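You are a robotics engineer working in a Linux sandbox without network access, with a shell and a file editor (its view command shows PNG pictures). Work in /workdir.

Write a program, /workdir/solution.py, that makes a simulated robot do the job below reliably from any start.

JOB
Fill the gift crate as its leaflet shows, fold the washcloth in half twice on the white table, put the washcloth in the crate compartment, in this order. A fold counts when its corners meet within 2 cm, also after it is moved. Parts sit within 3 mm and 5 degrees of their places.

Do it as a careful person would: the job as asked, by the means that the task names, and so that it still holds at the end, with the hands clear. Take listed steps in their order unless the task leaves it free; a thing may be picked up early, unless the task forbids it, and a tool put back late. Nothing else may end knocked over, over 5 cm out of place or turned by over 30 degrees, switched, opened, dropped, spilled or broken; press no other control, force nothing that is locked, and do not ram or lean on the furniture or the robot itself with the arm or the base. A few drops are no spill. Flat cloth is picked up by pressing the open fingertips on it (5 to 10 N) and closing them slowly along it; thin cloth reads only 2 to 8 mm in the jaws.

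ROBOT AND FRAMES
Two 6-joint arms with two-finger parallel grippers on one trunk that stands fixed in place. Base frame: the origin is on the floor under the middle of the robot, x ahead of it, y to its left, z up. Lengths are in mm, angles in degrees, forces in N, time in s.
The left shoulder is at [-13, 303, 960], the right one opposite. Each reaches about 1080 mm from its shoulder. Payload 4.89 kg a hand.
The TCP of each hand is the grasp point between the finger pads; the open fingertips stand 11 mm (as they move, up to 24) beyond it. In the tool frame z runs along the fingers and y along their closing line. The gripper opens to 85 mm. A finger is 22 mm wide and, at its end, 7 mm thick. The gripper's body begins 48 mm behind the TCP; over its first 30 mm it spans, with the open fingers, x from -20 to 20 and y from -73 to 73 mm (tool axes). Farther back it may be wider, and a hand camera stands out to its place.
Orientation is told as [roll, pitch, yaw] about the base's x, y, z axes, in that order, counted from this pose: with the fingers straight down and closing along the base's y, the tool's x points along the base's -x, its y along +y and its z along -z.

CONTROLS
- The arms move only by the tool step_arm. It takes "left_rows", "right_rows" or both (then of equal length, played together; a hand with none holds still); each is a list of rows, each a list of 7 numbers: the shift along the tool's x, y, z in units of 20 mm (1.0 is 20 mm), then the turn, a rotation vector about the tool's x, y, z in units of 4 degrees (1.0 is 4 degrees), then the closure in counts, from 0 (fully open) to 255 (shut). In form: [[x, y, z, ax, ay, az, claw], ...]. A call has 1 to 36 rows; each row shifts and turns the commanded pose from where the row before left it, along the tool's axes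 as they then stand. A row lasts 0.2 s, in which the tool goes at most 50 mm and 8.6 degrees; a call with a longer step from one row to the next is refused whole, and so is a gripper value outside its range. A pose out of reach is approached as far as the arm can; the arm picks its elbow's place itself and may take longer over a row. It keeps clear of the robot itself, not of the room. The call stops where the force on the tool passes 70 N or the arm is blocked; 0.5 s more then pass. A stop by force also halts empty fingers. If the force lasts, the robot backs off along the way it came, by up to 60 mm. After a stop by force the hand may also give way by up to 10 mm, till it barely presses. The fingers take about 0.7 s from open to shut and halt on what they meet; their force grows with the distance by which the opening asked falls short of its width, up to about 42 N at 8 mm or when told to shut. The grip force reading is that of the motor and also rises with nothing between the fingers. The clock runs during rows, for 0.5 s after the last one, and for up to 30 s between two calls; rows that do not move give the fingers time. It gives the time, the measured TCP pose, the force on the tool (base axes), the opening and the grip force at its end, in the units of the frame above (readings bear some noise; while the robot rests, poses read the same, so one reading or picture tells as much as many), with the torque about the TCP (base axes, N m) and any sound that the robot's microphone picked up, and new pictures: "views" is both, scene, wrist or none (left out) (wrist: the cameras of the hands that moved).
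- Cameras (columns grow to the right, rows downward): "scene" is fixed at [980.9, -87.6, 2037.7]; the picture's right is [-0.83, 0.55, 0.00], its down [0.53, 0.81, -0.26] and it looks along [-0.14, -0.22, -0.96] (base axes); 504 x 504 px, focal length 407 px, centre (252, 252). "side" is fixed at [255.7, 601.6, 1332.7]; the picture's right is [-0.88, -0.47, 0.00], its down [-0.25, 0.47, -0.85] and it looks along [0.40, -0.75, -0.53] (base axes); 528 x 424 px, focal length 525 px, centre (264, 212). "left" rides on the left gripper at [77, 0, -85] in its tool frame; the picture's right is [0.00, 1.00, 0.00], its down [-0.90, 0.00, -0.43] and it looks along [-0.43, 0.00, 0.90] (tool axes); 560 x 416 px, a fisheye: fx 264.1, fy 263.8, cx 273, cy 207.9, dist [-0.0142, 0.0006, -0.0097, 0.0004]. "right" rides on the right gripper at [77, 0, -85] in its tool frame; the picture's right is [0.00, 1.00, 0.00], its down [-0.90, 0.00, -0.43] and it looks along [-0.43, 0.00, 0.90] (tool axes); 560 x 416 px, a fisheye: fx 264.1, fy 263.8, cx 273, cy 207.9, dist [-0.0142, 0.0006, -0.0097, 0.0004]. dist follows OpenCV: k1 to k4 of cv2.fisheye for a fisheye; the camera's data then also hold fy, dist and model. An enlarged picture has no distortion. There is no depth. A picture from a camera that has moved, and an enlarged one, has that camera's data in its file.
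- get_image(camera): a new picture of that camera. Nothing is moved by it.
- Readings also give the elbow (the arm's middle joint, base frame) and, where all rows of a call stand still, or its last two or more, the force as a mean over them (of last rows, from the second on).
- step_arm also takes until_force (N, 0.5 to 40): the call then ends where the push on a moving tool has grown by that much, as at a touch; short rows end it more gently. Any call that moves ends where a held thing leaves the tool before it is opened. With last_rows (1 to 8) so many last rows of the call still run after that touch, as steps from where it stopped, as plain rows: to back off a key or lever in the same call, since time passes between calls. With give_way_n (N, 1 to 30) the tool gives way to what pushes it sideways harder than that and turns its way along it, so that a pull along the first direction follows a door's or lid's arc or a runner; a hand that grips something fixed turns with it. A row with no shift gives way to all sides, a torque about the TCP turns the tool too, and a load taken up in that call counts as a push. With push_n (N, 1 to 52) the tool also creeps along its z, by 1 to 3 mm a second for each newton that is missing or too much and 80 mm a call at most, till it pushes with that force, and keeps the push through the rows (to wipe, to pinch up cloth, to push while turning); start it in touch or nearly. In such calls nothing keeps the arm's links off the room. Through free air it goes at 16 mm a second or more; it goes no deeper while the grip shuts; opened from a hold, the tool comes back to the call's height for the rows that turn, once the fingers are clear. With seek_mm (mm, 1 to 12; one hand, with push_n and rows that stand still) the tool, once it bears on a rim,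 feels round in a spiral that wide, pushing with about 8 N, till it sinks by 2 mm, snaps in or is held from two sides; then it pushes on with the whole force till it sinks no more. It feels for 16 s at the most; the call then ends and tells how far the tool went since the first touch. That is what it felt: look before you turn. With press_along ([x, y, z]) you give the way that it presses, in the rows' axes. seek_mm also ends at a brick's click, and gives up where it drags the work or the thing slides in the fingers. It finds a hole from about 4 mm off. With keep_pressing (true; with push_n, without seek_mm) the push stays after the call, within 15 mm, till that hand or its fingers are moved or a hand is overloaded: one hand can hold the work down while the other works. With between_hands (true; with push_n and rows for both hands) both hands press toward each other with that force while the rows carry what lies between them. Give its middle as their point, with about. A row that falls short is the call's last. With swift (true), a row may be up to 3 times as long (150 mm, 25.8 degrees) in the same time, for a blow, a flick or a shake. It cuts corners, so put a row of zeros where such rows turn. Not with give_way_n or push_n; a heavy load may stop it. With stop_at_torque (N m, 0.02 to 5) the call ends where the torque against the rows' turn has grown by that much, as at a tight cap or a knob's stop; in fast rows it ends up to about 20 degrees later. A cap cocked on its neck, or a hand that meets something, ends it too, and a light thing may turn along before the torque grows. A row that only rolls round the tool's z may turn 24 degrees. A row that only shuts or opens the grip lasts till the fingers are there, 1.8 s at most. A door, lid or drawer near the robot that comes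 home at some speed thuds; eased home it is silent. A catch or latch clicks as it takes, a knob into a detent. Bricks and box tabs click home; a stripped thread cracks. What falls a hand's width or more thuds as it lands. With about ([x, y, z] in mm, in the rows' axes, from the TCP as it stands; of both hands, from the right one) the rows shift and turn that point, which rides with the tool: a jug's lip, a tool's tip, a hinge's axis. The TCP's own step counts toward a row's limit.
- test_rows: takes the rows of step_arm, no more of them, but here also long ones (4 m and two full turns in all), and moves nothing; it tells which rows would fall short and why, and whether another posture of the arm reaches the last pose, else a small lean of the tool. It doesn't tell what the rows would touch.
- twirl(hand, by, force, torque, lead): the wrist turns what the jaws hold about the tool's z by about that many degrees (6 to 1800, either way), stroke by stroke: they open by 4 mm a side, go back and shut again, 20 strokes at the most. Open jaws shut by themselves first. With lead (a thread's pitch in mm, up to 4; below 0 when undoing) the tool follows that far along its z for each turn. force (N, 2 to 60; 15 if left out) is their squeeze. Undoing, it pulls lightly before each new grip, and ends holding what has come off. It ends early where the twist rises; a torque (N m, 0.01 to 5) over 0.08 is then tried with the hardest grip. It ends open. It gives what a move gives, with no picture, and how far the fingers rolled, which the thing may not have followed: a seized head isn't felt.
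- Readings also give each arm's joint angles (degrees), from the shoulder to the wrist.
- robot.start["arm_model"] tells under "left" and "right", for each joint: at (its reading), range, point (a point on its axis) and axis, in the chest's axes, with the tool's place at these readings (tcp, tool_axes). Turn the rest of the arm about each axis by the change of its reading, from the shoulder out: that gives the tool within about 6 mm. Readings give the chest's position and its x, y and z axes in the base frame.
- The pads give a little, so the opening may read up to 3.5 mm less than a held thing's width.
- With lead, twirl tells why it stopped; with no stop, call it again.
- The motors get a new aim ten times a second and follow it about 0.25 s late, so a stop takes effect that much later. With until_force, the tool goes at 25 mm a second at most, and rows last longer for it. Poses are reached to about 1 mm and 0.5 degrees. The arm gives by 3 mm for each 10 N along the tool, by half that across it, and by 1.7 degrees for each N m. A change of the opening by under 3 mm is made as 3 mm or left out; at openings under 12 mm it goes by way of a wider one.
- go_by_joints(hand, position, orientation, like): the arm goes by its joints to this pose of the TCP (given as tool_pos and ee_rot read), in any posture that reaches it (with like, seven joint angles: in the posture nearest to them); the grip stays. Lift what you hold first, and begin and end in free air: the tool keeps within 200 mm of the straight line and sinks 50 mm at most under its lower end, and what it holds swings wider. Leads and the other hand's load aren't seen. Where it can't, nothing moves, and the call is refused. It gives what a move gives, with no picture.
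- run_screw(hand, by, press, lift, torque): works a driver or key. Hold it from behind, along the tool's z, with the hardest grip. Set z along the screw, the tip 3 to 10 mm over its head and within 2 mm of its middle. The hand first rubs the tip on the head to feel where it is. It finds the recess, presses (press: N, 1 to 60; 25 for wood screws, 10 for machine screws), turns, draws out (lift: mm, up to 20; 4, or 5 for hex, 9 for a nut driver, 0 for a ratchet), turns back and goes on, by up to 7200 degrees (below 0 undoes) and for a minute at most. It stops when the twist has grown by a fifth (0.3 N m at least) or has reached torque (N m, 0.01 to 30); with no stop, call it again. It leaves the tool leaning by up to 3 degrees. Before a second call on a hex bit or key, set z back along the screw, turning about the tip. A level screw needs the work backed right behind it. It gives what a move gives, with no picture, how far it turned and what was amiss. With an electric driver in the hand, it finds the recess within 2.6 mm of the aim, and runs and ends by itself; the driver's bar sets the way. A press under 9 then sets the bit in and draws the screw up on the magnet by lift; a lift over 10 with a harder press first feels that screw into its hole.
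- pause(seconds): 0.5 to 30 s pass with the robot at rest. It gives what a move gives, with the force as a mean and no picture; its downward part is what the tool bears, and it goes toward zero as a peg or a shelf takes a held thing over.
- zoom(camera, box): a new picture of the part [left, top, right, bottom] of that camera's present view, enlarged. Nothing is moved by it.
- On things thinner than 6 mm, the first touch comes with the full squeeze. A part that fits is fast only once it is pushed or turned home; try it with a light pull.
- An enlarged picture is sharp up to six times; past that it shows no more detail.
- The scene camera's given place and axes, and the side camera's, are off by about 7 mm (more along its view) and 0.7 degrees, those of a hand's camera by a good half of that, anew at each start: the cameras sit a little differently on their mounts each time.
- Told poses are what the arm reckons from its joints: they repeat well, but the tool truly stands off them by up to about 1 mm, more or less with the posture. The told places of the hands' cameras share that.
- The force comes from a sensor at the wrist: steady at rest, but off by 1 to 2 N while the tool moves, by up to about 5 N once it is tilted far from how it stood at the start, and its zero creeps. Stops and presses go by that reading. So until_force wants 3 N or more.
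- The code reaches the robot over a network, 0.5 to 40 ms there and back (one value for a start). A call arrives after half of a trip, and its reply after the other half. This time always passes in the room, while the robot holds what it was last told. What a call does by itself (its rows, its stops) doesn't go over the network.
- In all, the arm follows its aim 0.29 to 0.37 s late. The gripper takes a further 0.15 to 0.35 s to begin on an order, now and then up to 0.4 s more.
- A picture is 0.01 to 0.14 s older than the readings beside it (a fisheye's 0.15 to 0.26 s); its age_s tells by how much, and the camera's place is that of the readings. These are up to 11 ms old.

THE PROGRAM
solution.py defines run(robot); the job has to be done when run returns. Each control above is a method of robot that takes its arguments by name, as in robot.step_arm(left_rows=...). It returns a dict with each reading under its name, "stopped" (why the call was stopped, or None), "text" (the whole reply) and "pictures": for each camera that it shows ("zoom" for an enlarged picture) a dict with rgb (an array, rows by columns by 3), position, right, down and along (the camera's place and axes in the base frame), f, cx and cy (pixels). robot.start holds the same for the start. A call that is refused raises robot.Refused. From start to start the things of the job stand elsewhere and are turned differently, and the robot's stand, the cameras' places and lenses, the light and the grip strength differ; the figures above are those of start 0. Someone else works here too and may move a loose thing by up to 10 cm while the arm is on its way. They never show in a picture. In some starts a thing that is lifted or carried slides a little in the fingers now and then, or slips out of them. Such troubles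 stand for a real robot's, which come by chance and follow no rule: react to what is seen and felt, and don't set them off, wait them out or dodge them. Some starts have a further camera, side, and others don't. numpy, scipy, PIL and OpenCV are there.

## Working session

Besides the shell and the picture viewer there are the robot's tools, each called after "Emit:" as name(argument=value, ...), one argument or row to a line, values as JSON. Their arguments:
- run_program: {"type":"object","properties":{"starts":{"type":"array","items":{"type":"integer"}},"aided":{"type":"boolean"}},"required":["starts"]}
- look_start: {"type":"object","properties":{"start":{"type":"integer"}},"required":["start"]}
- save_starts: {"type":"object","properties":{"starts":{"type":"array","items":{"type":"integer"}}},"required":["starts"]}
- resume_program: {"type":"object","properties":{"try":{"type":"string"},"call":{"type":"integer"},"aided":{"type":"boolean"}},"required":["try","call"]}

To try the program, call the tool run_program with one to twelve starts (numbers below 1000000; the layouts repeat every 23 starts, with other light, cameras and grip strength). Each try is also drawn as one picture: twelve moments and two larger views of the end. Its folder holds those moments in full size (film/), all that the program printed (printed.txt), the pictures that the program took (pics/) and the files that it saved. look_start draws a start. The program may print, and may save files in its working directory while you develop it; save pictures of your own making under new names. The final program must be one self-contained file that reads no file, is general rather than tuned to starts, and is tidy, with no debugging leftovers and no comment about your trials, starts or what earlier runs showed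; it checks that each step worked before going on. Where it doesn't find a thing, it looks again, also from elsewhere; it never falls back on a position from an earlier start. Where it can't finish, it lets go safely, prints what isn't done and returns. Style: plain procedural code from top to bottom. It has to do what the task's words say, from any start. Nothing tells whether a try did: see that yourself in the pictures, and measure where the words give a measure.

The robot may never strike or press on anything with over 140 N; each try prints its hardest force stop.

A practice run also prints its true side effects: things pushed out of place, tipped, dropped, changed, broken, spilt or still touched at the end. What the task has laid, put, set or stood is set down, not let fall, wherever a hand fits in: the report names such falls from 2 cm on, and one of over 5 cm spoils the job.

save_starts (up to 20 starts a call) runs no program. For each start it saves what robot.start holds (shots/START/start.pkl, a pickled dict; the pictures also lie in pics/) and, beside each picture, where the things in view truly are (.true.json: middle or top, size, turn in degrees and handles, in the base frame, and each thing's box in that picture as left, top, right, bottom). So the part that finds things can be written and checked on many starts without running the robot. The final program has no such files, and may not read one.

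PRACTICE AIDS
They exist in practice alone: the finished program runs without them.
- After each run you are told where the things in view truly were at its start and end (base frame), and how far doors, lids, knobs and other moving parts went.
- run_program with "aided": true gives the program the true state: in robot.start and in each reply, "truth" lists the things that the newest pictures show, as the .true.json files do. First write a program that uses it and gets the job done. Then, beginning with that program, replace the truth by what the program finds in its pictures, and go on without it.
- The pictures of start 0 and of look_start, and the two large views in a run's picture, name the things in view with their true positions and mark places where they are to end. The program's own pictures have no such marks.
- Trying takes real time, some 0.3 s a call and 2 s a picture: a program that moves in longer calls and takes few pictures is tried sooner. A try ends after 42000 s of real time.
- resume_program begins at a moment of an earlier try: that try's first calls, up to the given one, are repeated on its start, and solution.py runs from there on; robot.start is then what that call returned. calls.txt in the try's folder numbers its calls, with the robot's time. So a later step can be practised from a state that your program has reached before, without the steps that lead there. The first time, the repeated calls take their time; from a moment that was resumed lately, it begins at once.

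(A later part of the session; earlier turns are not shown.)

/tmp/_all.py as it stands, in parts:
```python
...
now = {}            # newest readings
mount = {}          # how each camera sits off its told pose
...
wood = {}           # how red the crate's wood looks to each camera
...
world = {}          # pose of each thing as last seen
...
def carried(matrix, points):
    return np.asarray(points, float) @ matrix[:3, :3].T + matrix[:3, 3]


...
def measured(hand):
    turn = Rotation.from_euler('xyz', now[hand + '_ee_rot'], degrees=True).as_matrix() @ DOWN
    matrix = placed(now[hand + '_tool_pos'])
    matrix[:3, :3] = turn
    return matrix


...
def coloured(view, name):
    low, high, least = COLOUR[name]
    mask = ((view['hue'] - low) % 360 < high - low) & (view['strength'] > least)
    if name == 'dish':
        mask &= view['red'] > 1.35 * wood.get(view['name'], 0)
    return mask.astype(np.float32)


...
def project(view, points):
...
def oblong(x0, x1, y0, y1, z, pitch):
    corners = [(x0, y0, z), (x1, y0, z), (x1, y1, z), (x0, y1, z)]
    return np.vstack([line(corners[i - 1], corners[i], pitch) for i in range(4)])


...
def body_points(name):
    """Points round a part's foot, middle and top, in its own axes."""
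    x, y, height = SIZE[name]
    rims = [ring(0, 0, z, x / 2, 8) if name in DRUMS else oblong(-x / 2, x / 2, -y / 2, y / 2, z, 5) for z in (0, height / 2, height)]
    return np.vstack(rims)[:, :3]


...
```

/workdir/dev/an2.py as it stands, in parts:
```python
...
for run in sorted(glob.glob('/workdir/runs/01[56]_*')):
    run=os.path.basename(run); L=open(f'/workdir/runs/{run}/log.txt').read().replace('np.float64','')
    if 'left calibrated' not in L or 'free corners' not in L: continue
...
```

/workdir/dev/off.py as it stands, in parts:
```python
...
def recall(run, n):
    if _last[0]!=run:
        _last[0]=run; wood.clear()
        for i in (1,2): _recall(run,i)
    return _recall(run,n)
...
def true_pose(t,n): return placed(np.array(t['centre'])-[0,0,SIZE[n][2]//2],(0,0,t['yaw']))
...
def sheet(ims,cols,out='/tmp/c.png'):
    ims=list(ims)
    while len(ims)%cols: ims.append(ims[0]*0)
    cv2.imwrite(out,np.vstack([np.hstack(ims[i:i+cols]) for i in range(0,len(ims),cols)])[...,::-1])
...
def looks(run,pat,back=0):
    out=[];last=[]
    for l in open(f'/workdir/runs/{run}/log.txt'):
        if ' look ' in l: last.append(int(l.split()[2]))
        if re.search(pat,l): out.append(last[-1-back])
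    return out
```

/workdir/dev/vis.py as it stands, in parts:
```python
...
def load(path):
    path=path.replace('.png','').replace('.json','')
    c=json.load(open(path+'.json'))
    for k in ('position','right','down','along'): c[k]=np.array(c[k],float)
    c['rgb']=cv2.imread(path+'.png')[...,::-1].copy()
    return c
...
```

View /tmp/c.png

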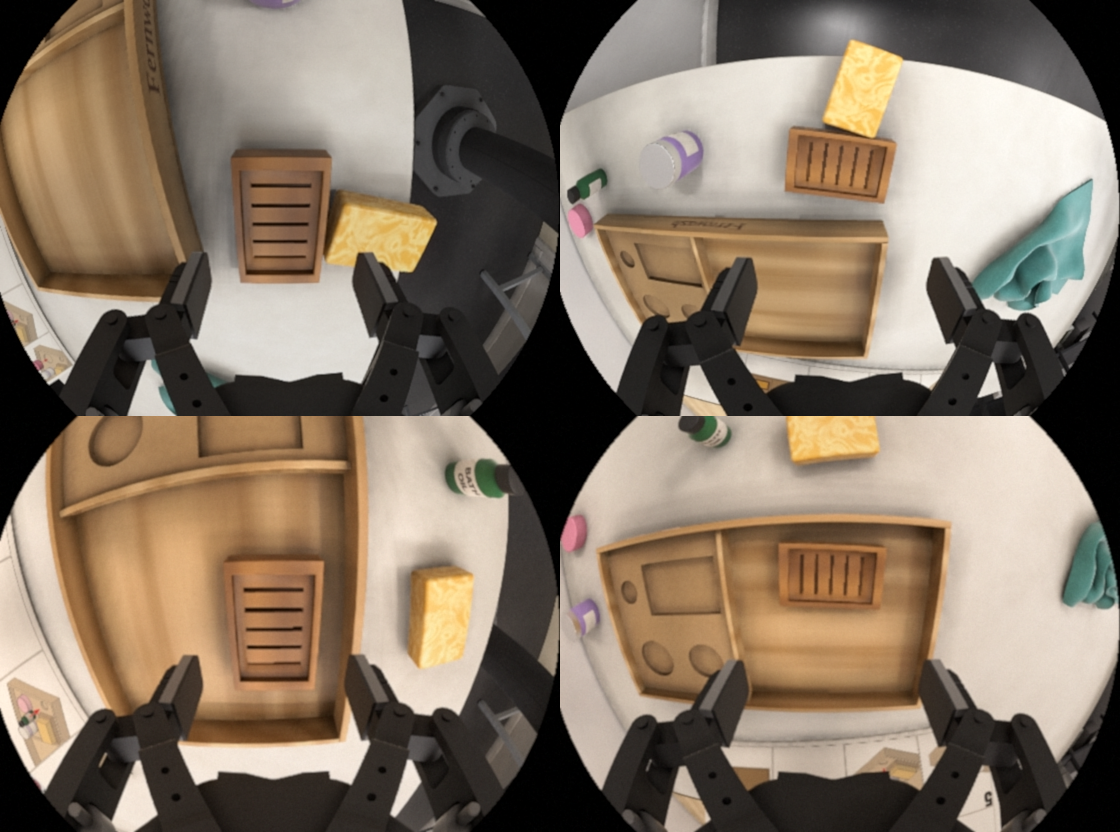

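```bash
cd /workdir/runs/018_start70; grep "stopped" log.txt | cut -c1-200; echo; sed 's/np.float64//g' log.txt | awk '/^56.5 close/{f=1} f' | head -14 | cut -c1-220; cd ../018_start71; echo; grep -vE "move \[|look|grip " log.txt | awk '/vial/{c++} c>1' | cut -c1-170 | head -48
```

```text
68.6 move [('r', [835.0, -539.4, 810.7, -89.9, 0.0, 0.0], [-31.1, 105.8, 6.4, 1.5, 0.0, 0.2], [-0.3, 0.2, -0.1], [-0.01, -0.03, -0.02], 47.2)] stopped in row 20 (right hand): the held thing left the t
102.6 move [('r', [808.4, -385.1, 791.0, 0.0, 0.0, 0.0], [0.5, 0.2, 12.2, -0.2, 0.0, -0.1], [0.3, -0.3, 1.2], [0.06, -0.02, -0.01], 0.0)] stopped in row 17 (right hand): the force on the tool changed 
136.6 move [('r', [809.2, -376.7, 776.9, 0.0, 0.0, 0.0], [-0.0, -0.1, 6.8, -0.0, -0.1, 0.4], [-0.1, -0.3, 1.6], [0.08, 0.02, 0.0], 0.0)] stopped in row 18 (right hand): the force on the tool changed b
169.4 move [('r', [826.8, -381.4, 779.9, 86.7, 0.0, -15.0], [0.6, -0.3, 4.2, -0.1, 0.3, -0.1], [0.7, 0.1, 2.2], [0.09, 0.18, -0.04], 72.4)] stopped in row 10 (right hand): the force on the tool change
204.9 move [('r', [826.9, -381.2, 779.8, 86.7, 0.0, -15.0], [0.2, 0.6, 4.3, -0.1, 0.1, -0.2], [0.8, -0.1, 2.0], [0.12, 0.18, -0.04], 72.4)] stopped in row 10 (right hand): the force on the tool change
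240.3 move [('r', [827.0, -381.3, 780.2, 86.8, 0.0, -15.0], [0.2, -0.4, 3.9, 0.4, 0.3, 0.3], [0.4, -0.1, 1.7], [0.11, 0.1, -0.02], 72.4)] stopped in row 10 (right hand): the force on the tool changed 
244.8 move [('r', [709.5, -265.8, 813.5, 0.0, 0.0, -15.0], [104.9, -102.7, 8.2, 77.8, 0.2, -0.1], [0.9, -0.3, 0.5], [0.09, 0.09, -0.03], 47.9)] stopped in row 5 (right hand): the held thing left the t
279.5 move [('r', [827.2, -380.6, 779.9, 87.3, 0.0, -15.0], [0.2, -0.8, 4.4, -0.0, -0.0, 0.2], [0.7, -0.2, 1.9], [0.15, 0.12, -0.03], 72.4)] stopped in row 10 (right hand): the force on the tool chang
315.7 move [('r', [827.0, -381.5, 776.3, 87.3, 0.0, -15.0], [0.5, -0.7, 8.0, -0.2, 0.2, -0.2], [0.4, 0.2, 2.1], [0.1, 0.13, -0.04], 72.4)] stopped in row 9 (right hand): the force on the tool changed 
351.8 move [('r', [826.9, -385.6, 774.1, 87.4, 0.0, 0.0], [-0.4, -0.1, 9.0, 0.2, 0.2, -0.5], [-0.8, -0.1, 1.7], [0.06, -0.01, 0.0], 72.4)] stopped in row 10 (right hand): the force on the tool changed

56.5 close dish [ 735.5 -214.2  740. ] 93.8 q 1.00 ERR [-0.5  0.8  0. ] -0.2 tilt 0
58.6 move [('r', [735.5, -214.2, 813.7, -86.2, 0.0, 0.0], [0.1, -0.1, -0.2, -0.3, 0.3, -0.1], [-0.3, -0.2, 0.6], [0.04, -0.05, -0.01], 72.4)]   
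61.2 move [('r', [735.5, -214.2, 768.7, -86.2, 0.0, 0.0], [0.1, 0.4, -0.5, 0.2, 0.2, -0.1], [-0.4, -0.2, 0.4], [0.04, -0.05, 0.01], 72.4)]   
62.1 move [('r', [735.5, -214.2, 768.7, -86.2, 0.0, 0.0], [-0.5, -0.4, 0.1, 0.2, -0.5, -0.2], [-0.2, -0.3, 0.4], [0.05, -0.03, -0.02], 72.4)]   
64.0 grip 47 [(56.0, 24.1, [-0.1, -0.2, 0.2])] 
68.6 move [('r', [835.0, -539.4, 810.7, -89.9, 0.0, 0.0], [-31.1, 105.8, 6.4, 1.5, 0.0, 0.2], [-0.3, 0.2, -0.1], [-0.01, -0.03, -0.02], 47.2)] stopped in row 20 (right hand): the held thing left the tool; the comm ASTRAY
70.7 grip 63 [(63.3, 0.0, [-0.3, 0.4, 0.0])] 
72.0 move [('r', [804.0, -433.8, 862.3, -88.4, 0.0, 0.2], [-0.4, 0.1, -0.5, 0.0, 0.0, 0.0], [-0.3, 0.1, 0.0], [-0.01, -0.05, 0.0], 63.3)]   
74.6 move [('r', [779.3, -415.3, 933.2, -36.8, 0.0, 20.0], [-0.2, 0.3, 0.6, -0.1, 0.1, 0.0], [0.4, -0.9, 1.2], [0.2, 0.09, 0.01], 85.0)]   
74.6 look 11 right
77.8 move [('r', [821.1, -433.4, 935.6, 1.0, 0.0, 0.0], [-0.1, -0.1, -0.1, 0.1, -0.1, -0.0], [-0.8, 0.1, 0.4], [0.01, -0.1, -0.01], 85.0)]   
77.8 look 12 right
81.3 move [('r', [783.6, -456.8, 933.2, 48.7, 0.0, 20.0], [0.5, -0.0, 0.2, -0.0, -0.1, -0.2], [-1.2, -0.8, -0.2], [0.11, -0.17, -0.06], 85.0)]   
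81.3 look 13 right

18.8 spot vial right [ 740.2 -455.1  740. ] -172.1 q 0.68
18.8 PLAN dish (array([927.1, -78.8, 770.9,  -5.3,   0. ,  15. ]), array([ 833.3, -335.1,  782.9,  -90. ,    0. ,   15. ]), 56, True)
23.8 close dish [945.  -91.4 740. ] 168.9 q 0.04 ERR [166.  -85.4   0. ] -76.1 tilt 0
35.6 track crate [ 873.3 -265.4] 0.03 q 0.92 true [875.0, -267.0, 757.0] -90.0
35.6 located dish [ 975.6 -231.8  753. ] lean 52 q 0.67 ERR [ 196.6 -225.8    3. ] 24.9 tilt 0
35.6 PLAN dish None
35.6 DRAG dish [-25.   0.   0.] [ 969.4 -231.8  789.5    0.     0.    15. ]
67.1 track crate [ 873.4 -265.1] 0.07 q 0.99 true [875.0, -267.0, 757.0] -90.0
67.1 located dish [897.7 -94.1 762.6] lean 39 q 0.46 ERR [118.7 -88.1  12.6] -42.9 tilt 0
91.5 track crate [ 873.4 -265.2] 0.07 q 0.99 true [875.0, -267.0, 757.0] -90.0
91.5 located dish [ 911.9 -107.1  773.5] lean 39 q 0.51 ERR [ 132.9 -101.1   23.5] -70.7 tilt 0
115.4 located dish [777.4  -4.6 750. ] lean 0 q 0.88 ERR [-1.6  1.4  0. ] -0.3 tilt 0
115.4 PLAN dish (array([777.4,  -4.6, 768.7,  64.7,   0. ,  -0. ]), array([ 833.5, -339.2,  780.7,  -89.9,    0. ,   -0. ]), 56, True)
131.7 close dish [777.7  -4.6 740. ] 64.8 q 1.00 ERR [-1.3  1.4  0. ] -0.2 tilt 0
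154.4 track crate [ 873.3 -265.5] -0.07 q 0.88 true [875.0, -267.0, 757.0] -90.0
154.4 located dish [ 801.6 -147.9  776.7] lean 18 q 0.70 ERR [-6.4  0.1  3.7] -0.2 tilt 23
154.4 PLAN dish (array([ 807.4, -148. ,  794.5,    6. ,    2.4,  -18.1]), array([ 703.3, -285.5,  768.7,   15. ,    0. ,   -0. ]), 56, False)
171.6 close dish [ 800.5 -147.6  767.2] -173.2 q 0.63 ERR [-4.4  0.3  3.7] -0.2 tilt 23
189.9 lowered, above 5.4
201.8 located dish [ 708.2 -283.1  750. ] lean nan q 0.88 ERR [-0.8  1.9  0. ] -0.2 tilt 0
201.8 PLAN dish (array([ 708.2, -283.1,  768.7,   14.8,    0. ,   -0. ]), array([ 833.2, -339.4,  780.7,   89.9,    0. ,   -0. ]), 56, True)
217.4 close dish [ 708.1 -283.4  740. ] -165.2 q 0.99 ERR [-0.9  1.6  0. ] -0.2 tilt 0
242.2 track crate [ 873.3 -265.2] -0.02 q 0.99 true [875.0, -267.0, 757.0] -90.0
242.2 located dish [ 737.2 -290.4  750. ] lean 0 q 0.86 ERR [-1.8  1.6  0. ] -0.5 tilt 0
242.2 PLAN dish None
242.2 DRAG dish [-25.   0.   0.] [ 737.2 -290.4  781.     0.     0.     0. ]
274.9 located dish [ 713.6 -290.2  750. ] lean 0 q 0.88 ERR [-1.4  1.8  0. ] -0.1 tilt 0
274.9 PLAN dish (array([ 713.6, -290.2,  768.7,  -84.1,    0. ,   -0. ]), array([ 833.3, -339.1,  780.7,   90. ,    0. ,   -0. ]), 56, True)
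295.3 close dish [ 713.7 -290.5  740. ] 96.0 q 0.99 ERR [-1.3  1.5  0. ] -0.0 tilt 0
314.0 track crate [ 873.  -265.4] 0.13 q 0.75 true [875.0, -267.0, 757.0] -90.0
320.7 lowered, above -0.1
335.3 track crate [ 872.8 -265. ] 0.05 q 0.86 true [875.0, -267.0, 757.0] -90.0
335.3 located dish [ 832.2 -338.3  762.1] lean 0 q 0.94 ERR [-1.8  1.7  0.1] 0.3 tilt 0
335.3 SEATED dish [0.8 0.7 0.1] 0.3
335.3 PLAN soap (array([ 693.5, -176.2,  770.6,   55.7,    0. ,   -0. ]), array([ 832.2, -338.3,  796.6,  -89.7,    0. ,   -0. ]), 45, True)
352.5 close soap [ 694.1 -177.2  740. ] 55.3 q 0.68 ERR [-0.9  0.8  0.5] 0.3 tilt 0
374.7 located soap [ 701.3 -186.8  752.5] lean 0 q 0.89 ERR [-1.7  1.2  0.5] -0.3 tilt 0
374.7 PLAN soap (array([ 701.3, -186.8,  770.6,   46.7,    0. ,   -0. ]), array([ 832.2, -338.3,  796.6,  -89.7,    0. ,   -0. ]), 45, True)
389.4 close soap [ 701.4 -186.6  740. ] 46.7 q 0.67 ERR [-1.6  1.4  0.5] -0.3 tilt 0
403.6 track crate [ 873.3 -265.5] 0.1 q 0.91 true [875.0, -267.0, 757.0] -90.0
409.4 lowered, above 4.3
440.3 FELT 3.5 above 3.2
452.1 track crate [ 873.5 -265. ] 0.66 q 0.96 true [875.0, -267.0, 757.0] -89.0
452.1 located soap [ 836.4 -337.5  778. ] lean 0 q 0.90 ERR [-1.6  1.5  0. ] -1.0 tilt 0
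452.1 SEATED soap [ 1.1 -2.8 -0.5] -1.0
452.1 PLAN jar (array([ 663.7, -362.1,  786.6,    5.1,    0. ,   -0. ]), array([ 920.1, -324.4,  798.6,    0.7,    0. ,   -0. ]), 42, True)
468.4 close jar [ 664.5 -362.4  740. ] 155.1 q 0.79 ERR [-1.5  1.6  0. ]  tilt 0
476.9 FORCED DROP jar 19 [ 866.9 -332.5  849.7    1.6   -0.    -0.1]
```

```bash
cd /workdir/runs; for k in 69 70 71 72 73 74 75 76 77 78 79 80; do echo "$k: $(grep -c 'held thing left' 018_start$k/log.txt) slips, $(grep -c 'PLAN' 018_start$k/log.txt) plans, $(grep -c DRAG 018_start$k/log.txt) drags, end $(tail -1 018_start$k/log.txt | cut -c1-60)"; done; grep "held thing" 018_start71/log.txt | cut -c1-150; cd 018_start71; grep -vE "move \[|look|grip |track" log.txt | awk '/FORCED DROP jar/{c++} c>0' | cut -c1-150 | head -70
```

```text
69: 0 slips, 11 plans, 0 drags, end 615.3 SEATED vial [0.7 0.2 0.4] 0
70: 2 slips, 10 plans, 2 drags, end 365.7 FAILED the dish does not go into its place
71: 3 slips, 25 plans, 11 drags, end 1150.5 FAILED the vial does not go into its place
72: 0 slips, 10 plans, 2 drags, end 352.3 FAILED the dish does not go into its place
73: 0 slips, 9 plans, 0 drags, end 587.3 SEATED tablet [-0.1  0.3  0.5] 0
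74: 0 slips, 12 plans, 0 drags, end 715.1 SEATED tablet [-0.4 -1.1 -0.2] 0
75: 0 slips, 8 plans, 1 drags, end 433.3 SEATED vial [0.5 0.7 0.8] 0
76: 1 slips, 9 plans, 0 drags, end 507.6 SEATED tablet [ 0.8 -0.8 -0.7] 0
77: 2 slips, 14 plans, 0 drags, end 885.0 SEATED tablet [ 0.4  0.  -0.5] 0
78: 0 slips, 9 plans, 0 drags, end 614.6 SEATED tablet [-0.6 -1.3 -0.2] 0
79: 0 slips, 14 plans, 0 drags, end 985.4 FAILED the jar does not go into its place
80: 0 slips, 8 plans, 0 drags, end 445.7 SEATED tablet [-0.3 -0.5 -0.7] 0
143.0 move [('r', [833.5, -339.2, 810.7, -89.9, 0.0, 0.0], [-24.8, 146.0, 5.5, 67.4, 0.1, -0.2], [-0.5, 0.8, 0.0], [-0.14, -0.06, 0.0], 47.1)] stopped
228.8 move [('r', [833.2, -339.4, 810.7, 89.9, 0.0, 0.0], [-47.3, 20.4, 6.6, -28.2, -0.2, -0.0], [-0.3, 0.4, -0.3], [-0.07, -0.04, -0.02], 47.1)] stop
362.5 move [('r', [832.2, -338.3, 826.6, -89.7, 0.0, 0.0], [-118.4, 137.5, -11.8, 123.7, 0.0, 0.5], [-0.5, 0.0, -0.2], [-0.04, -0.05, -0.01], 36.8)] s
476.9 FORCED DROP jar 19 [ 866.9 -332.5  849.7    1.6   -0.    -0.1]
484.5 fell {'name': 'bath salts jar', 'centre': [942.0, -333.0, 787.0], 'size': [42.0, 42.0, 56.0], 'yaw': 152.0, 'tilt': 180, 'foot_top_z': [759.0, 8
496.9 located jar [ 945.4 -332.8  786.2] lean 165 q 0.65 ERR [ 3.4  0.2 -0.8]  tilt 180
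496.9 PLAN jar (array([ 936. , -327.8,  789.8,  -29.1,    3.9,   44.8]), array([ 681.8, -324.8,  770.3,   -0. ,    0. ,  -60. ]), 42, False)
514.2 close jar [ 942.9 -332.7  813.2] -9.0 q 0.44 ERR [ 8.2 -0.9 -0.8]  tilt 180
525.8 located jar [ 940.3 -331.   786.3] lean 179 q 0.77 ERR [-1.7  2.  -0.7]  tilt 180
525.8 PLAN jar (array([ 933.6, -332.3,  788. ,   10.1,    0.3,   31. ]), array([ 677. , -324.6,  767.8,   -0. ,    0. ,  -60. ]), 42, False)
542.9 close jar [ 939.8 -331.1  814.3] 25.1 q 0.72 ERR [-1.8  2.1 -0.7]  tilt 180
561.8 lowered, above 10.9
574.7 located jar [ 672.4 -327.9  759.9] lean 88 q 0.73 ERR [-1.6  2.1 -1.1]  tilt 90
574.7 PLAN jar (array([ 656.6, -327.8,  766.6,   -0.4,    0. ,   42.7]), array([ 709.3, -324.6,  784.1,   -0. ,    0. ,  -45. ]), 42, False)
591.4 close jar [ 701.7 -327.4  758.7] 0.5 q 0.57 ERR [-0.2  2.4 -1.1]  tilt 90
611.0 lowered, above 1.4
623.2 located jar [ 703.3 -323.4  768. ] lean 0 q 0.70 ERR [-0.7  1.6  0. ]  tilt 0
623.2 PLAN jar (array([ 703.3, -323.4,  786.6,   -6.5,    0. ,   -0. ]), array([ 919.9, -324.1,  798.6,    0.6,    0. ,   -0. ]), 42, True)
641.6 close jar [ 703.2 -323.9  740. ] 68.5 q 0.80 ERR [-0.8  1.1  0. ]  tilt 0
663.0 lowered, above -0.4
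674.2 located jar [ 920.4 -323.2  780.3] lean 0 q 0.76 ERR [-1.6  1.8  0.3]  tilt 0
674.2 SEATED jar [0.8 0.2 0.3] 0
698.2 located soap [ 836.9 -338.   778.7] lean 0 q 0.89 ERR [-1.1  1.   0.7] 0.1 tilt 0
698.2 SEATED soap [ 0.2 -2.8  0.2] 0.1
698.2 PLAN tablet (array([ 655.1, -437.4,  772.2,  -31. ,   -0. ,   15. ]), array([ 917.5, -396. ,  784.2,    0.7,    0. ,   15. ]), 48, True)
717.5 close tablet [ 658.  -439.4  740. ] 74.0 q 0.74 ERR [-2.   1.6  0. ]  tilt 0
738.4 lowered, above -0.3
750.5 located tablet [ 922.5 -395.5  763. ] lean 0 q 0.95 ERR [-1.5  1.5 -1. ]  tilt 0
750.5 SEATED tablet [ 0.4 -1.  -1. ] 0
750.5 PLAN vial (array([ 741.1, -452.7,  786.8,   67.9,    0. ,  -15. ]), array([ 835.7, -410.3,  798.8,   90.7,    0. ,  -15. ]), 26, True)
768.0 close vial [ 739.8 -454.2  740. ] -172.1 q 0.80 ERR [-1.2  0.8  0. ]  tilt 0
776.8 FORCED DROP vial 14 [ 796.2 -427.5  834.8   81.3   -0.2  -15. ]
783.3 fell {'name': 'bath oil vial', 'centre': [796.0, -388.0, 772.0], 'size': [26.0, 26.0, 64.0], 'yaw': 1.0, 'tilt': 90, 'foot_top_z': [754.0, 789.0
797.8 located vial [ 795.7 -386.7  770.7] lean 92 q 0.70 ERR [-0.3  1.3 -1.3]  tilt 90
797.8 PLAN vial None
797.8 DRAG vial [ 0. 25.  0.] [ 795.7 -386.7  810.8  -15.     0.     0. ]
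833.9 located vial [ 796.1 -366.1  771.5] lean 90 q 0.73 ERR [ 0.1  1.9 -0.5]  tilt 90
833.9 PLAN vial None
833.9 DRAG vial [ 0. 25.  0.] [ 796.1 -366.1  811.5  -90.     0.     0. ]
872.9 located vial [ 796.4 -343.6  771.9] lean 90 q 0.75 ERR [-0.6  1.4 -0.1]  tilt 90
872.9 PLAN vial None
872.9 DRAG vial [ 0. 25.  0.] [ 796.4 -343.6  811.9  -90.     0.     0. ]
913.3 located vial [ 796.  -319.5  771.2] lean 90 q 0.76 ERR [-1.   1.5 -0.8]  tilt 90
913.3 PLAN vial None
913.3 DRAG vial [ -0. -25.   0.] [ 796.  -319.5  811.2  -90.     0.     0. ]
951.3 located vial [ 795.9 -343.2  771.1] lean 90 q 0.77 ERR [-0.1  1.8 -0.9]  tilt 90
951.3 PLAN vial None
951.3 DRAG vial [ 0. 25.  0.] [ 795.9 -343.2  811.2  -90.     0.     0. ]
991.0 located vial [ 796.  -319.2  771.7] lean 90 q 0.76 ERR [-1.   1.8 -0.3]  tilt 90
991.0 PLAN vial None
991.0 DRAG vial [ -0. -25.   0.] [ 796.  -319.2  811.7  -90.     0.     0. ]
1031.1 located vial [ 796.4 -342.5  771.5] lean 90 q 0.78 ERR [-0.6  1.5 -0.5]  tilt 90
1031.1 PLAN vial None
1031.1 DRAG vial [ 0. 25.  0.] [ 796.4 -342.5  811.5  -90.     0.     0. ]
1071.0 located vial [ 795.7 -318.7  771.7] lean 90 q 0.72 ERR [-1.3  1.3 -0.3]  tilt 90
1071.0 PLAN vial None
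1071.0 DRAG vial [ -0. -25.   0.] [ 795.7 -318.7  811.7  -90.     0.     0. ]
1110.4 located vial [ 796.6 -342.1  771.6] lean 90 q 0.74 ERR [-0.4  1.9 -0.4]  tilt 90
1110.4 PLAN vial None
1110.4 DRAG vial [ 0. 25.  0.] [ 796.6 -342.1  811.6  -90.     0.     0. ]
1150.5 located vial [ 796.  -319.3  771.7] lean 90 q 0.74 ERR [-1.   1.7 -0.3]  tilt 90
1150.5 FAILED the vial does not go into its place
```

```bash
cd /workdir/runs; sed 's/np.float64//g' 018_start79/log.txt | awk '$1>245 && $1<330' | grep -v "look " | cut -c1-235; echo; sed 's/np.float64//g' 018_start73/log.txt | awk '$1>365 && $1<447' | grep -v "look " | cut -c1-235
```

```text
257.6 move [('r', [712.7, -659.6, 880.0, -72.5, 0.0, 45.0], [0.6, -0.5, -0.7, 0.3, -0.1, -0.5], [0.3, -0.3, -0.3], [0.02, 0.04, -0.01], 58.0)]   
258.8 move [('r', [712.7, -659.6, 842.1, -72.5, 0.0, 45.0], [-0.1, 0.6, 0.1, -0.2, 0.1, 0.0], [0.6, -0.4, -0.1], [0.04, 0.06, -0.05], 58.0)]   
258.8 close jar [ 713.9 -666.1  740. ] 92.5 q 0.72 ERR [ 0.9 -3.1  0. ]  tilt 0
261.1 grip 58 [(58.0, 0.0, [0.5, -0.5, -0.1])] 
262.4 move [('r', [712.5, -659.1, 887.3, -72.7, 0.1, 45.0], [-0.2, 0.0, -0.8, -0.0, 0.0, -0.1], [-0.3, -0.4, -1.4], [-0.07, -0.06, 0.02], 58.0)]   
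264.2 move [('r', [690.8, -592.9, 902.8, -39.4, 0.0, 20.0], [-0.0, -0.1, -0.7, -0.1, -0.3, 0.3], [0.3, -0.5, 0.2], [0.09, 0.04, -0.01], 85.1)]   
267.3 move [('r', [731.8, -531.6, 905.2, 1.6, 0.0, 0.0], [0.0, 0.0, 0.5, 0.0, 0.3, -0.0], [0.5, 0.5, 0.1], [-0.07, 0.06, 0.01], 85.1)]   
270.4 move [('r', [691.3, -490.4, 902.8, 40.9, 0.0, 20.0], [-0.1, -0.3, 0.1, -0.0, -0.4, 0.0], [1.2, -0.6, 0.4], [0.07, 0.17, 0.05], 85.1)]   
270.4 located jar [ 714.2 -664.3  768. ] lean 0 q 0.81 ERR [ 1.2 -1.3  0. ]  tilt 0
270.4 PLAN jar (array([ 716. , -658.4,  784.1,   73.2,    0. ,  -45. ]), array([ 920.3, -422.2,  796.1,   90.4,    0. ,  -45. ]), 42, True)
286.3 move [('r', [716.0, -658.4, 880.0, 73.2, 0.0, -45.0], [0.3, 0.2, -0.4, -0.2, 0.4, 0.2], [-0.6, 0.1, -0.7], [-0.04, -0.01, 0.07], 58.0)]   
287.6 move [('r', [716.0, -658.4, 842.1, 73.2, 0.0, -45.0], [0.3, 0.3, -0.1, 0.4, -0.1, -0.2], [-0.2, 0.1, -0.5], [-0.02, -0.01, 0.05], 58.0)]   
287.6 close jar [ 713.4 -664.7  740. ] -31.8 q 0.56 ERR [ 0.4 -1.7  0. ]  tilt 0
289.5 move [('r', [715.1, -658.8, 842.1, 73.2, -0.0, -45.0], [-0.1, -0.5, 0.1, -0.1, -0.1, -0.1], [-0.5, -0.4, -0.1], [0.05, -0.04, 0.05], 58.0)]   
292.5 move [('r', [715.1, -658.8, 784.1, 73.2, -0.0, -45.0], [0.2, 0.5, -0.6, -0.1, -0.1, -0.1], [-1.6, -0.4, -0.8], [-0.02, -0.13, 0.16], 58.0)]   
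293.4 move [('r', [715.1, -658.8, 784.1, 73.2, -0.0, -45.0], [-0.2, 0.5, 0.2, -0.2, 0.4, 0.1], [-1.0, -0.6, -1.1], [-0.02, -0.06, 0.09], 58.0)]   
295.2 grip 33 [(41.7, 35.9, [-1.0, -0.7, -1.1])] 
301.4 move [('r', [920.3, -422.2, 826.1, 90.4, 0.0, -45.0], [-0.4, -0.4, 4.3, 0.3, -0.4, -0.4], [-1.6, -1.8, 6.2], [-0.12, 0.12, -0.01], 39.5)]   
301.4 track crate [ 881.4 -363.2] -1.84 q 0.28 true [881.0, -338.0, 757.0] -91.0
303.6 move [('r', [920.3, -422.2, 814.1, 90.4, 0.0, -45.0], [0.0, 0.4, 15.8, 0.3, -0.1, -0.0], [0.2, -0.5, -0.4], [-0.03, -0.02, 0.01], 39.5)] stopped in row 3 (right hand): the force on the tool changed by as muc  
303.6 lowered, above 33.8
305.9 move [('r', [919.0, -422.2, 829.9, 90.4, 0.0, -45.0], [0.7, 0.5, 0.2, -0.2, -0.4, -0.2], [2.3, -1.1, 11.4], [-0.22, -0.17, 0.01], 39.5)]   
308.7 move [('r', [922.1, -422.2, 830.1, 90.4, 0.0, -45.0], [-1.2, 0.2, 0.2, -0.1, 0.4, -0.1], [-3.1, -0.3, 9.7], [-0.15, 0.03, -0.05], 39.5)]   
311.4 move [('r', [918.0, -422.2, 830.3, 90.4, 0.0, -45.0], [1.2, 1.5, -0.1, 0.1, -0.4, 0.2], [2.8, 1.8, 11.5], [-0.15, 0.03, 0.01], 39.5)]   
315.4 move [('r', [923.1, -422.2, 830.2, 90.4, 0.0, -45.0], [-1.5, -2.0, 0.2, 0.0, 0.1, -0.2], [-2.7, -1.0, 9.4], [-0.27, 0.03, -0.06], 39.5)]   
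319.7 move [('r', [917.0, -422.2, 830.4, 90.4, 0.0, -45.0], [1.7, 2.7, -0.6, 0.2, -0.2, -0.0], [2.9, 1.7, 10.4], [-0.17, -0.19, 0.05], 39.5)]   
324.9 move [('r', [924.1, -422.2, 829.8, 90.4, 0.0, -45.0], [-1.7, -2.4, 0.4, -0.6, 0.3, -0.2], [-2.3, -3.7, 10.3], [-0.26, -0.07, -0.04], 39.5)]   

366.5 grip 55 [(55.3, 0.0, [0.4, -0.9, 1.1])] 
367.8 move [('r', [919.0, -394.2, 829.1, -59.9, 0.1, 15.0], [-0.0, 0.2, 0.5, 0.0, 0.1, 0.0], [0.2, -0.7, 0.0], [0.03, 0.01, -0.01], 55.3)]   
369.1 move [('r', [900.7, -374.8, 898.6, -48.2, 0.0, 20.0], [-0.2, 0.3, -1.0, -0.0, -0.3, 0.1], [-0.1, -1.1, 0.4], [0.08, -0.04, 0.02], 85.2)]   
372.7 move [('r', [926.3, -396.6, 902.0, 6.3, 0.0, 5.0], [0.8, 0.0, 0.5, 0.0, -0.2, -0.1], [0.3, -0.4, 0.1], [0.05, 0.06, 0.01], 85.2)]   
376.0 move [('r', [900.1, -340.1, 898.6, 46.8, 0.0, 20.0], [-0.3, 0.3, 0.7, 0.1, 0.0, 0.3], [0.7, -1.1, -0.5], [0.19, 0.07, 0.09], 85.2)]   
376.0 track crate [ 873.9 -266.1] 0.33 q 0.87 true [875.0, -267.0, 757.0] -90.0
376.0 located tablet [ 920.9 -397.9  764.7] lean 0 q 0.94 ERR [-0.1  1.1  0.7]  tilt 0
376.0 SEATED tablet [-0.1 -0.3  0.7] 0
376.0 PLAN vial (array([ 654.5, -351.2,  786.8,   -5.9,    0. ,   15. ]), array([ 834.7, -411.8,  798.8,  -89.7,    0. ,   15. ]), 26, True)
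390.0 move [('r', [654.5, -351.2, 880.0, -5.9, 0.0, 15.0], [-0.4, -0.8, 0.1, 0.0, -0.2, -0.1], [0.8, -0.5, 0.3], [0.05, 0.12, 0.0], 42.0)]   
391.1 move [('r', [654.5, -351.2, 853.8, -5.9, 0.0, 15.0], [0.0, 0.7, 0.3, 0.1, 0.1, 0.1], [0.4, -0.8, 0.7], [0.09, 0.07, 0.05], 42.0)]   
391.1 close vial [ 657.1 -351.2  740. ] 174.1 q 0.66 ERR [0.1 0.8 0. ]  tilt 0
393.1 move [('r', [654.5, -350.9, 853.8, -5.9, 0.0, 15.0], [0.6, -0.1, 0.3, 0.1, 0.1, 0.1], [0.5, -0.4, 0.3], [0.02, 0.07, 0.02], 42.0)]   
396.7 move [('r', [654.5, -350.9, 786.8, -5.9, 0.0, 15.0], [-0.4, 0.1, 0.6, 0.1, -0.3, -0.3], [0.6, -0.8, 0.5], [0.09, 0.09, 0.06], 42.0)]   
397.6 move [('r', [654.5, -350.9, 786.8, -5.9, 0.0, 15.0], [-0.7, 0.2, -0.5, -0.4, 0.1, 0.1], [0.2, -0.8, 1.0], [0.1, 0.03, 0.05], 42.0)]   
400.1 grip 17 [(26.0, 28.0, [0.3, -1.0, 0.8])] 
406.1 move [('r', [834.7, -411.8, 828.8, -89.7, 0.0, 15.0], [0.1, -0.1, -0.8, 0.3, -0.3, -0.2], [-1.8, -0.7, -0.3], [0.06, 0.03, 0.03], 25.7)]   
406.1 track crate [ 874.1 -265.6] -0.03 q 0.24 true [923.0, -271.0, 757.0] -79.0
408.6 move [('r', [834.7, -411.8, 816.8, -89.7, 0.0, 15.0], [0.5, 0.5, 0.4, -0.3, 0.2, 0.3], [-0.4, -1.0, 0.3], [0.08, -0.04, 0.01], 25.7)]   
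409.6 move [('r', [834.7, -411.8, 813.8, -89.7, 0.0, 15.0], [-0.1, -0.0, 0.2, 0.3, -0.1, -0.1], [0.0, -0.5, 0.0], [0.03, -0.02, -0.03], 25.7)]   
412.4 move [('r', [834.7, -411.8, 794.8, -89.7, 0.0, 15.0], [0.4, 0.1, 6.8, -0.3, -0.1, 0.0], [0.3, -0.6, 1.4], [0.06, 0.02, -0.03], 25.7)] stopped in row 12 (right hand): the force on the tool changed by as mu  
412.4 lowered, above 2.8
414.6 move [('r', [833.4, -411.8, 801.6, -89.7, 0.0, 15.0], [0.6, 0.7, -0.2, 0.3, 0.3, 0.1], [1.3, 0.0, 4.2], [0.11, 0.0, -0.03], 25.7)]   
417.5 move [('r', [836.5, -411.8, 801.4, -89.7, 0.0, 15.0], [-0.8, -1.1, 0.2, -0.2, -0.1, -0.2], [-2.0, -1.8, 4.9], [-0.06, -0.01, -0.01], 25.7)]   
420.6 move [('r', [832.4, -411.8, 801.6, -89.7, 0.0, 15.0], [-0.0, 1.4, -0.1, -0.1, 0.2, 0.0], [0.8, 0.1, 4.1], [0.09, -0.07, 0.0], 25.7)]   
424.5 move [('r', [837.5, -411.8, 801.5, -89.7, 0.0, 15.0], [-0.7, -1.9, 0.1, -0.2, -0.2, 0.1], [-3.7, -2.8, 4.9], [0.02, 0.0, 0.01], 25.7)]   
428.8 move [('r', [831.4, -411.8, 801.6, -89.7, 0.0, 15.0], [1.0, 2.4, 0.0, 0.3, 0.2, 0.0], [0.6, 0.8, 4.6], [0.04, -0.05, -0.01], 25.7)]   
434.1 move [('r', [838.5, -411.8, 801.6, -89.7, 0.0, 15.0], [-1.5, -1.4, 0.0, -0.1, 0.2, 0.1], [-0.3, -1.4, 3.4], [0.02, -0.04, 0.01], 25.7)]   
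439.2 move [('r', [830.4, -411.8, 801.6, -89.7, 0.0, 15.0], [1.1, 1.5, -0.2, -0.1, -0.1, -0.2], [0.9, 0.7, 4.2], [0.05, -0.07, -0.01], 25.7)]   
444.9 move [('r', [839.5, -411.8, 801.4, -89.7, 0.0, 15.0], [-0.8, -1.8, 0.3, -0.1, -0.2, 0.0], [-0.5, -2.1, 4.5], [0.03, -0.11, -0.01], 25.7)]   
444.9 FELT 3.5 above 2.9
```

```bash
cd /workdir/dev; cat > /tmp/a.py <<'E'
exec(open('/workdir/dev/off.py').read())
ims=[]
for run,pat,nm in (('018_start79','^301.4 track','jar'),('018_start73','^406.1 track','vial')):
    n=looks(run,pat)[0]
    v=recall(run,n); ims.append(v['rgb'])
    t=next(t for t in now['truth'] if nm in t['name']); print(t, measured('right')[:3,3], carried(np.linalg.inv(measured('right')),t['centre']))
sheet(ims,2)
# slides over all runs: part in tool at the pre-lowering look
for run in sorted(os.listdir('/workdir/runs')):
    if not re.match('01[3458]',run): continue
    if not os.path.exists(f'/workdir/runs/{run}/v'): continue
    out=[]
    for l in open(f'/workdir/runs/{run}/log.txt'):
        if 'lowered, above' in l: out.append(l.split()[-1])
    print(run,' '.join(out))
E
python3 /tmp/a.py
```

```text
{'name': 'bath salts jar', 'centre': [920.0, -438.0, 787.0], 'size': [42.0, 42.0, 56.0], 'yaw': 132.0, 'tilt': 1, 'foot_top_z': [759.0, 816.0]} [ 919.9 -422.6  830.4] [-20.09   0.34  41.44]
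{'name': 'bath oil vial', 'centre': [834.0, -408.0, 799.0], 'size': [26.0, 26.0, 64.0], 'yaw': 105.0, 'tilt': 1, 'foot_top_z': [766.0, 831.0]} [ 834.8 -411.9  828. ] [11.19 -0.61 27.04]
013_start23 5.9 3.7 6.3 6.6 0.2
013_start24 10.0 0.1
013_start25 0.2 4.2 0.1 6.6 -0.3
013_start26 5.8 5.7 5.4 5.9 5.7
013_start27 7.4 0.3 6.8 5.9 6.0
013_start28 7.5 5.9 6.3 6.8 5.1
013_start29 7.1 4.5 7.0 4.8 7.1
013_start30 4.0 8.2 7.7 2.3 7.8
013_start31 0.3 0.0 5.7 5.1 6.6
013_start32 5.9 5.3 7.3 7.2 5.6
013_start33 5.6 0.6 -0.4 5.9 6.6
013_start34 7.2 5.0 0.1 5.9 7.3
014_start0 0.3 0.4
014_start1 0.3
014_start10 0.0
014_start11 0.1
014_start2 5.9
014_start3 6.2
014_start4 0.3
014_start5 5.9
014_start6 6.7
014_start7 -0.5 -0.0
014_start8 5.3
014_start9 0.3
015_start0 0.3 0.2
015_start1 6.4
015_start10 4.9
015_start11 0.1
015_start2 5.4
015_start3 0.6
015_start4 0.1
015_start5 6.0
015_start6 0.3
015_start7 0.2 0.5
015_start8 0.0
015_start9 0.6
018_start69 -0.4 0.8 3.3 0.3 1.3 2.4 -0.2 5.6 -0.8
018_start70 
018_start71 5.4 -0.1 4.3 10.9 1.4 -0.4 -0.3
018_start72 
018_start73 0.3 1.8 0.7 -0.1 2.8 6.5
018_start74 -0.2 3.6 2.8 5.3 0.5 4.6 2.5 -0.4 6.3
018_start75 4.4 0.5 -0.2 5.9
018_start76 0.4 0.5 13.3 0.9 0.1
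018_start77 0.2 3.4 18.4 -0.1 0.3 4.0 3.4 4.3 -0.4 19.0
018_start78 0.5 3.6 0.4 5.9 14.5 2.3 0.3
018_start79 0.8 7.3 0.2 33.8 22.5 8.0 7.6 8.3 9.1 8.0 8.1 8.5
018_start80 -0.1 0.2 3.9 0.3 -0.0 -0.4
```

View /tmp/c.png

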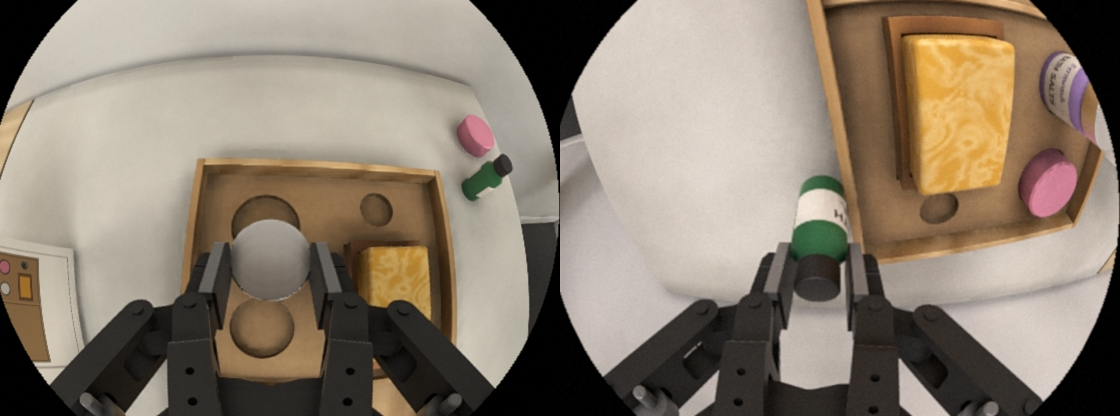

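```bash
cd /workdir/runs; grep -E "track crate|^[0-9.]* crate " 018_start79/log.txt | sed 's/np.float64//g' | awk '$1>300' | head -12 | cut -c1-120; cat 018_start*/log.txt | grep "track crate" | python3 -c "
import sys,re,numpy as np
G=[];B=[]
for l in sys.stdin:
    m=re.search(r'crate \[\s*(\S+)\s+(\S+)\s*\] (\S+) q (\S+) true \[(\S+), (\S+),',l)
    if not m: continue
    x,y,a,q,X,Y=map(float,m.groups()); (G if np.hypot(x-X,y-Y)<4 else B).append(q)
print(len(G),np.sort(G)[:14],np.sort(B))"
```

```text
301.4 track crate [ 881.4 -363.2] -1.84 q 0.28 true [881.0, -338.0, 757.0] -91.0
351.0 track crate [ 881.2 -363.7] -0.97 q 0.55 true [882.0, -338.0, 757.0] -91.0
380.8 track crate [ 881.9 -351.6] -0.97 q 0.31 true [882.0, -338.0, 757.0] -91.0
428.6 track crate [ 881.3 -364.8] -0.93 q 0.56 true [882.0, -338.0, 757.0] -91.0
458.5 track crate [ 881.4 -354.1] -0.96 q 0.31 true [882.0, -338.0, 757.0] -91.0
505.4 track crate [ 881.5 -365.7] -0.94 q 0.50 true [882.0, -338.0, 757.0] -91.0
536.3 track crate [ 881.9 -355.8] -1.08 q 0.32 true [882.0, -338.0, 757.0] -91.0
584.0 track crate [ 881.2 -366. ] -0.96 q 0.50 true [882.0, -338.0, 757.0] -91.0
615.9 track crate [ 881.5 -365.9] -0.88 q 0.29 true [882.0, -338.0, 757.0] -91.0
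664.6 track crate [ 881.3 -366.7] -0.93 q 0.53 true [882.0, -338.0, 757.0] -91.0
696.7 track crate [ 882.1 -356.1] -1.0 q 0.33 true [882.0, -338.0, 757.0] -91.0
745.0 track crate [ 881.3 -366.2] -0.93 q 0.48 true [882.0, -338.0, 757.0] -91.0
173 [0.6  0.74 0.75 0.76 0.76 0.76 0.77 0.78 0.78 0.78 0.79 0.79 0.8  0.8 ] [0.21 0.24 0.28 0.28 0.29 0.29 0.31 0.31 0.32 0.33 0.33 0.48 0.48 0.49
 0.5  0.5  0.53 0.54 0.55 0.56]
```

```bash
cd /workdir/dev; cat > /tmp/a.py <<'E'
exec(open('/workdir/dev/off.py').read())
ims=[]
for run,ns in (('018_start71',(2,3,8,9)),('018_start70',(2,3,4,12))):
    for n in ns:
        v=recall(run,n); im=v['rgb'].copy(); im[coloured(v,'dish')>0]=(0,0,255); ims.append(im)
    print(wood)
sheet(ims,4); im=cv2.imread('/tmp/c.png'); cv2.imwrite('/tmp/c.png',cv2.resize(im,None,fx=.7,fy=.7,interpolation=cv2.INTER_AREA))
E
python3 /tmp/a.py
```

```text
{'scene': np.float32(0.10817218), 'right': np.float32(0.18465468)}
{'scene': np.float32(0.11177809), 'right': np.float32(0.19289371)}
```

View /tmp/c.png

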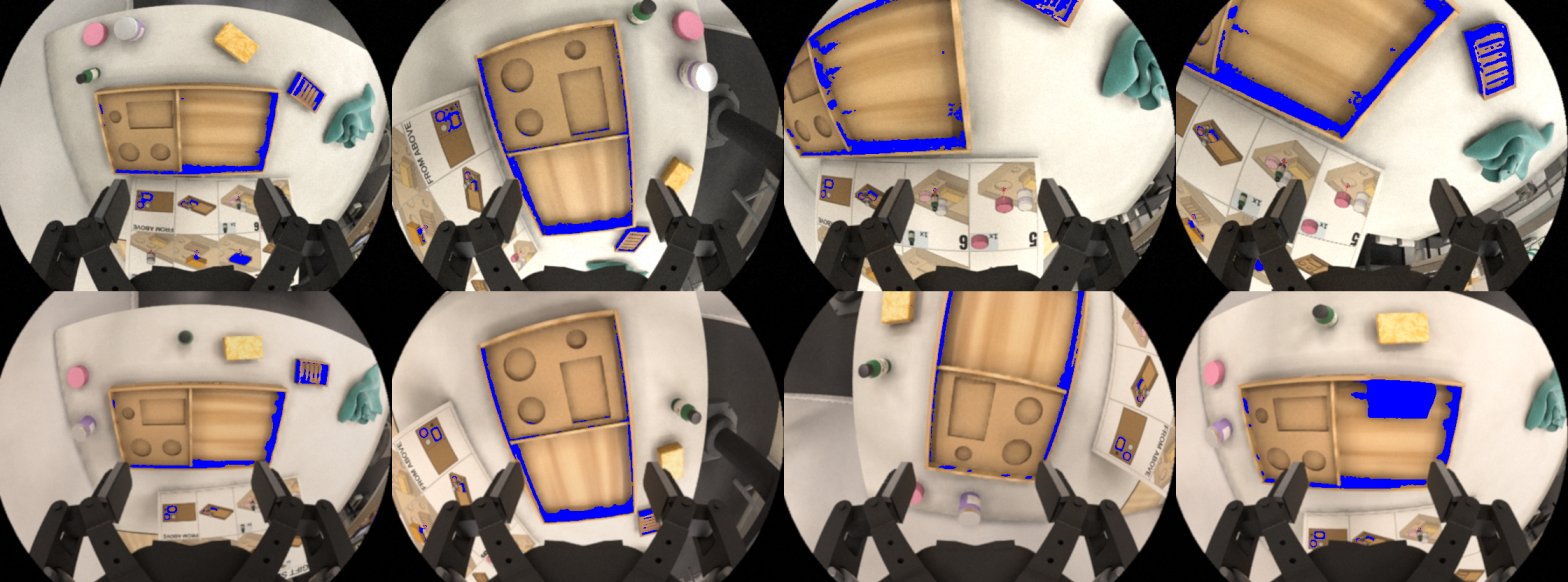

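```bash
cd /workdir/dev; cat > /tmp/a.py <<'E'
exec(open('/workdir/dev/off.py').read())
def hull(v,pts):
    m=np.zeros(v['hue'].shape,np.uint8); cv2.fillConvexPoly(m,cv2.convexHull(np.int32(project(v,pts).round())),1); return m
for k in range(69,81):
    run=f'018_start{k}'
    for n in [2]+looks(run,'located dish',1)[-1:]:
        v=recall(run,n)
        if n==2:
            _,_,w,m,_=pickle.load(open(f'/workdir/runs/{run}/v/006.pkl','rb')); world['crate']=w['crate']; mount.update(m)
            wh=np.median(v['hue'][coloured(v,'crate')>0])
        t=next(t for t in now['truth'] if 'dish' in t['name']); P=true_pose(t,'dish')
        d=hull(v,carried(P,body_points('dish')))
        c=hull(v,carried(world['crate'],np.vstack([oblong(-100,100,-180,180,z,9) for z in (0,34)])[:,:3]))
        di=cv2.erode(d,np.ones((5,5)))>0
        cr=(cv2.erode(c,np.ones((3,3)))>0)&(cv2.dilate(d,np.ones((9,9)))==0)&(v['strength']>.15)
        wl=cr&(coloured(v,'dish')>0)
        p=lambda a,m,q:np.percentile(a[m],q) if m.any() else 0
        print(k,n,'wood %.0f %.2f'%(wh,wood['right']),'dish hue',p(v['hue']-wh,di,[5,25,50]).round(0),'red',p(v['red']/wood['right'],di,[5,50]),'| wall hue',np.round(p(v['hue']-wh,wl,[50,90,98])),'crate',p(v['hue']-wh,cr,[50,98]).round(0))
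E
python3 /tmp/a.py
```

```text
69 2 wood -57 0.19 dish hue [ 6. 10. 13.] red [1.14 1.39] | wall hue [1. 4. 6.] crate [-0.  6.]
69 9 wood -57 0.19 dish hue [1. 4. 6.] red [1.58 1.8 ] | wall hue [0. 3. 5.] crate [1. 9.]
70 2 wood -56 0.19 dish hue [ 7. 10. 12.] red [1.05 1.33] | wall hue [0. 2. 4.] crate [-0.  4.]
70 42 wood -56 0.19 dish hue [0. 3. 5.] red [1.62 1.77] | wall hue [1. 3. 5.] crate [0. 7.]
71 2 wood -58 0.18 dish hue [ 7. 11. 13.] red [1.12 1.31] | wall hue [1. 3. 5.] crate [-0.  6.]
71 39 wood -58 0.18 dish hue [2. 4. 7.] red [1.6  1.77] | wall hue [0. 3. 5.] crate [1. 8.]
72 2 wood -57 0.19 dish hue [ 7.  9. 11.] red [1.28 1.4 ] | wall hue [0. 2. 4.] crate [0. 4.]
72 42 wood -57 0.19 dish hue [1. 4. 7.] red [1.53 1.75] | wall hue [0. 2. 5.] crate [0. 7.]
73 2 wood -57 0.19 dish hue [ 6. 10. 12.] red [1.09 1.29] | wall hue [1. 3. 4.] crate [-0.  6.]
73 17 wood -57 0.19 dish hue [1. 4. 6.] red [1.64 1.79] | wall hue [-0.  2.  4.] crate [1. 8.]
74 2 wood -57 0.19 dish hue [ 7. 10. 13.] red [1.4  1.57] | wall hue [0. 2. 3.] crate [-0.  5.]
74 9 wood -57 0.19 dish hue [3. 5. 7.] red [1.59 1.78] | wall hue [-0.  1.  3.] crate [1. 7.]
75 2 wood -57 0.20 dish hue [ 3.  9. 14.] red [1.14 1.33] | wall hue [-1.  1.  3.] crate [0. 6.]
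75 24 wood -57 0.20 dish hue [1. 4. 6.] red [1.65 1.78] | wall hue [-1.  1.  3.] crate [1. 8.]
76 2 wood -58 0.19 dish hue [ 5.  7. 10.] red [1.42 1.61] | wall hue [1. 3. 4.] crate [-0.  4.]
76 13 wood -58 0.19 dish hue [2. 4. 6.] red [1.65 1.79] | wall hue [1. 2. 4.] crate [1. 7.]
77 2 wood -57 0.19 dish hue [ 6. 11. 13.] red [1.23 1.45] | wall hue [-0.  2.  3.] crate [-0.  5.]
77 9 wood -57 0.19 dish hue [2. 4. 6.] red [1.61 1.76] | wall hue [-0.  2.  3.] crate [0. 7.]
78 2 wood -58 0.18 dish hue [ 7. 12. 14.] red [0.91 1.3 ] | wall hue [1. 3. 4.] crate [-0.  4.]
78 17 wood -58 0.18 dish hue [3. 5. 7.] red [1.61 1.79] | wall hue [0. 2. 3.] crate [1. 7.]
79 2 wood -58 0.18 dish hue [ 7. 13. 15.] red [1.2  1.37] | wall hue [0. 2. 4.] crate [0. 5.]
79 25 wood -58 0.18 dish hue [2. 5. 7.] red [1.67 1.82] | wall hue [0. 2. 4.] crate [1. 7.]
80 2 wood -59 0.18 dish hue [ 7. 11. 13.] red [1.3  1.46] | wall hue [1. 2. 4.] crate [0. 5.]
80 17 wood -59 0.18 dish hue [3. 5. 7.] red [1.67 1.81] | wall hue [1. 2. 3.] crate [1. 7.]
```

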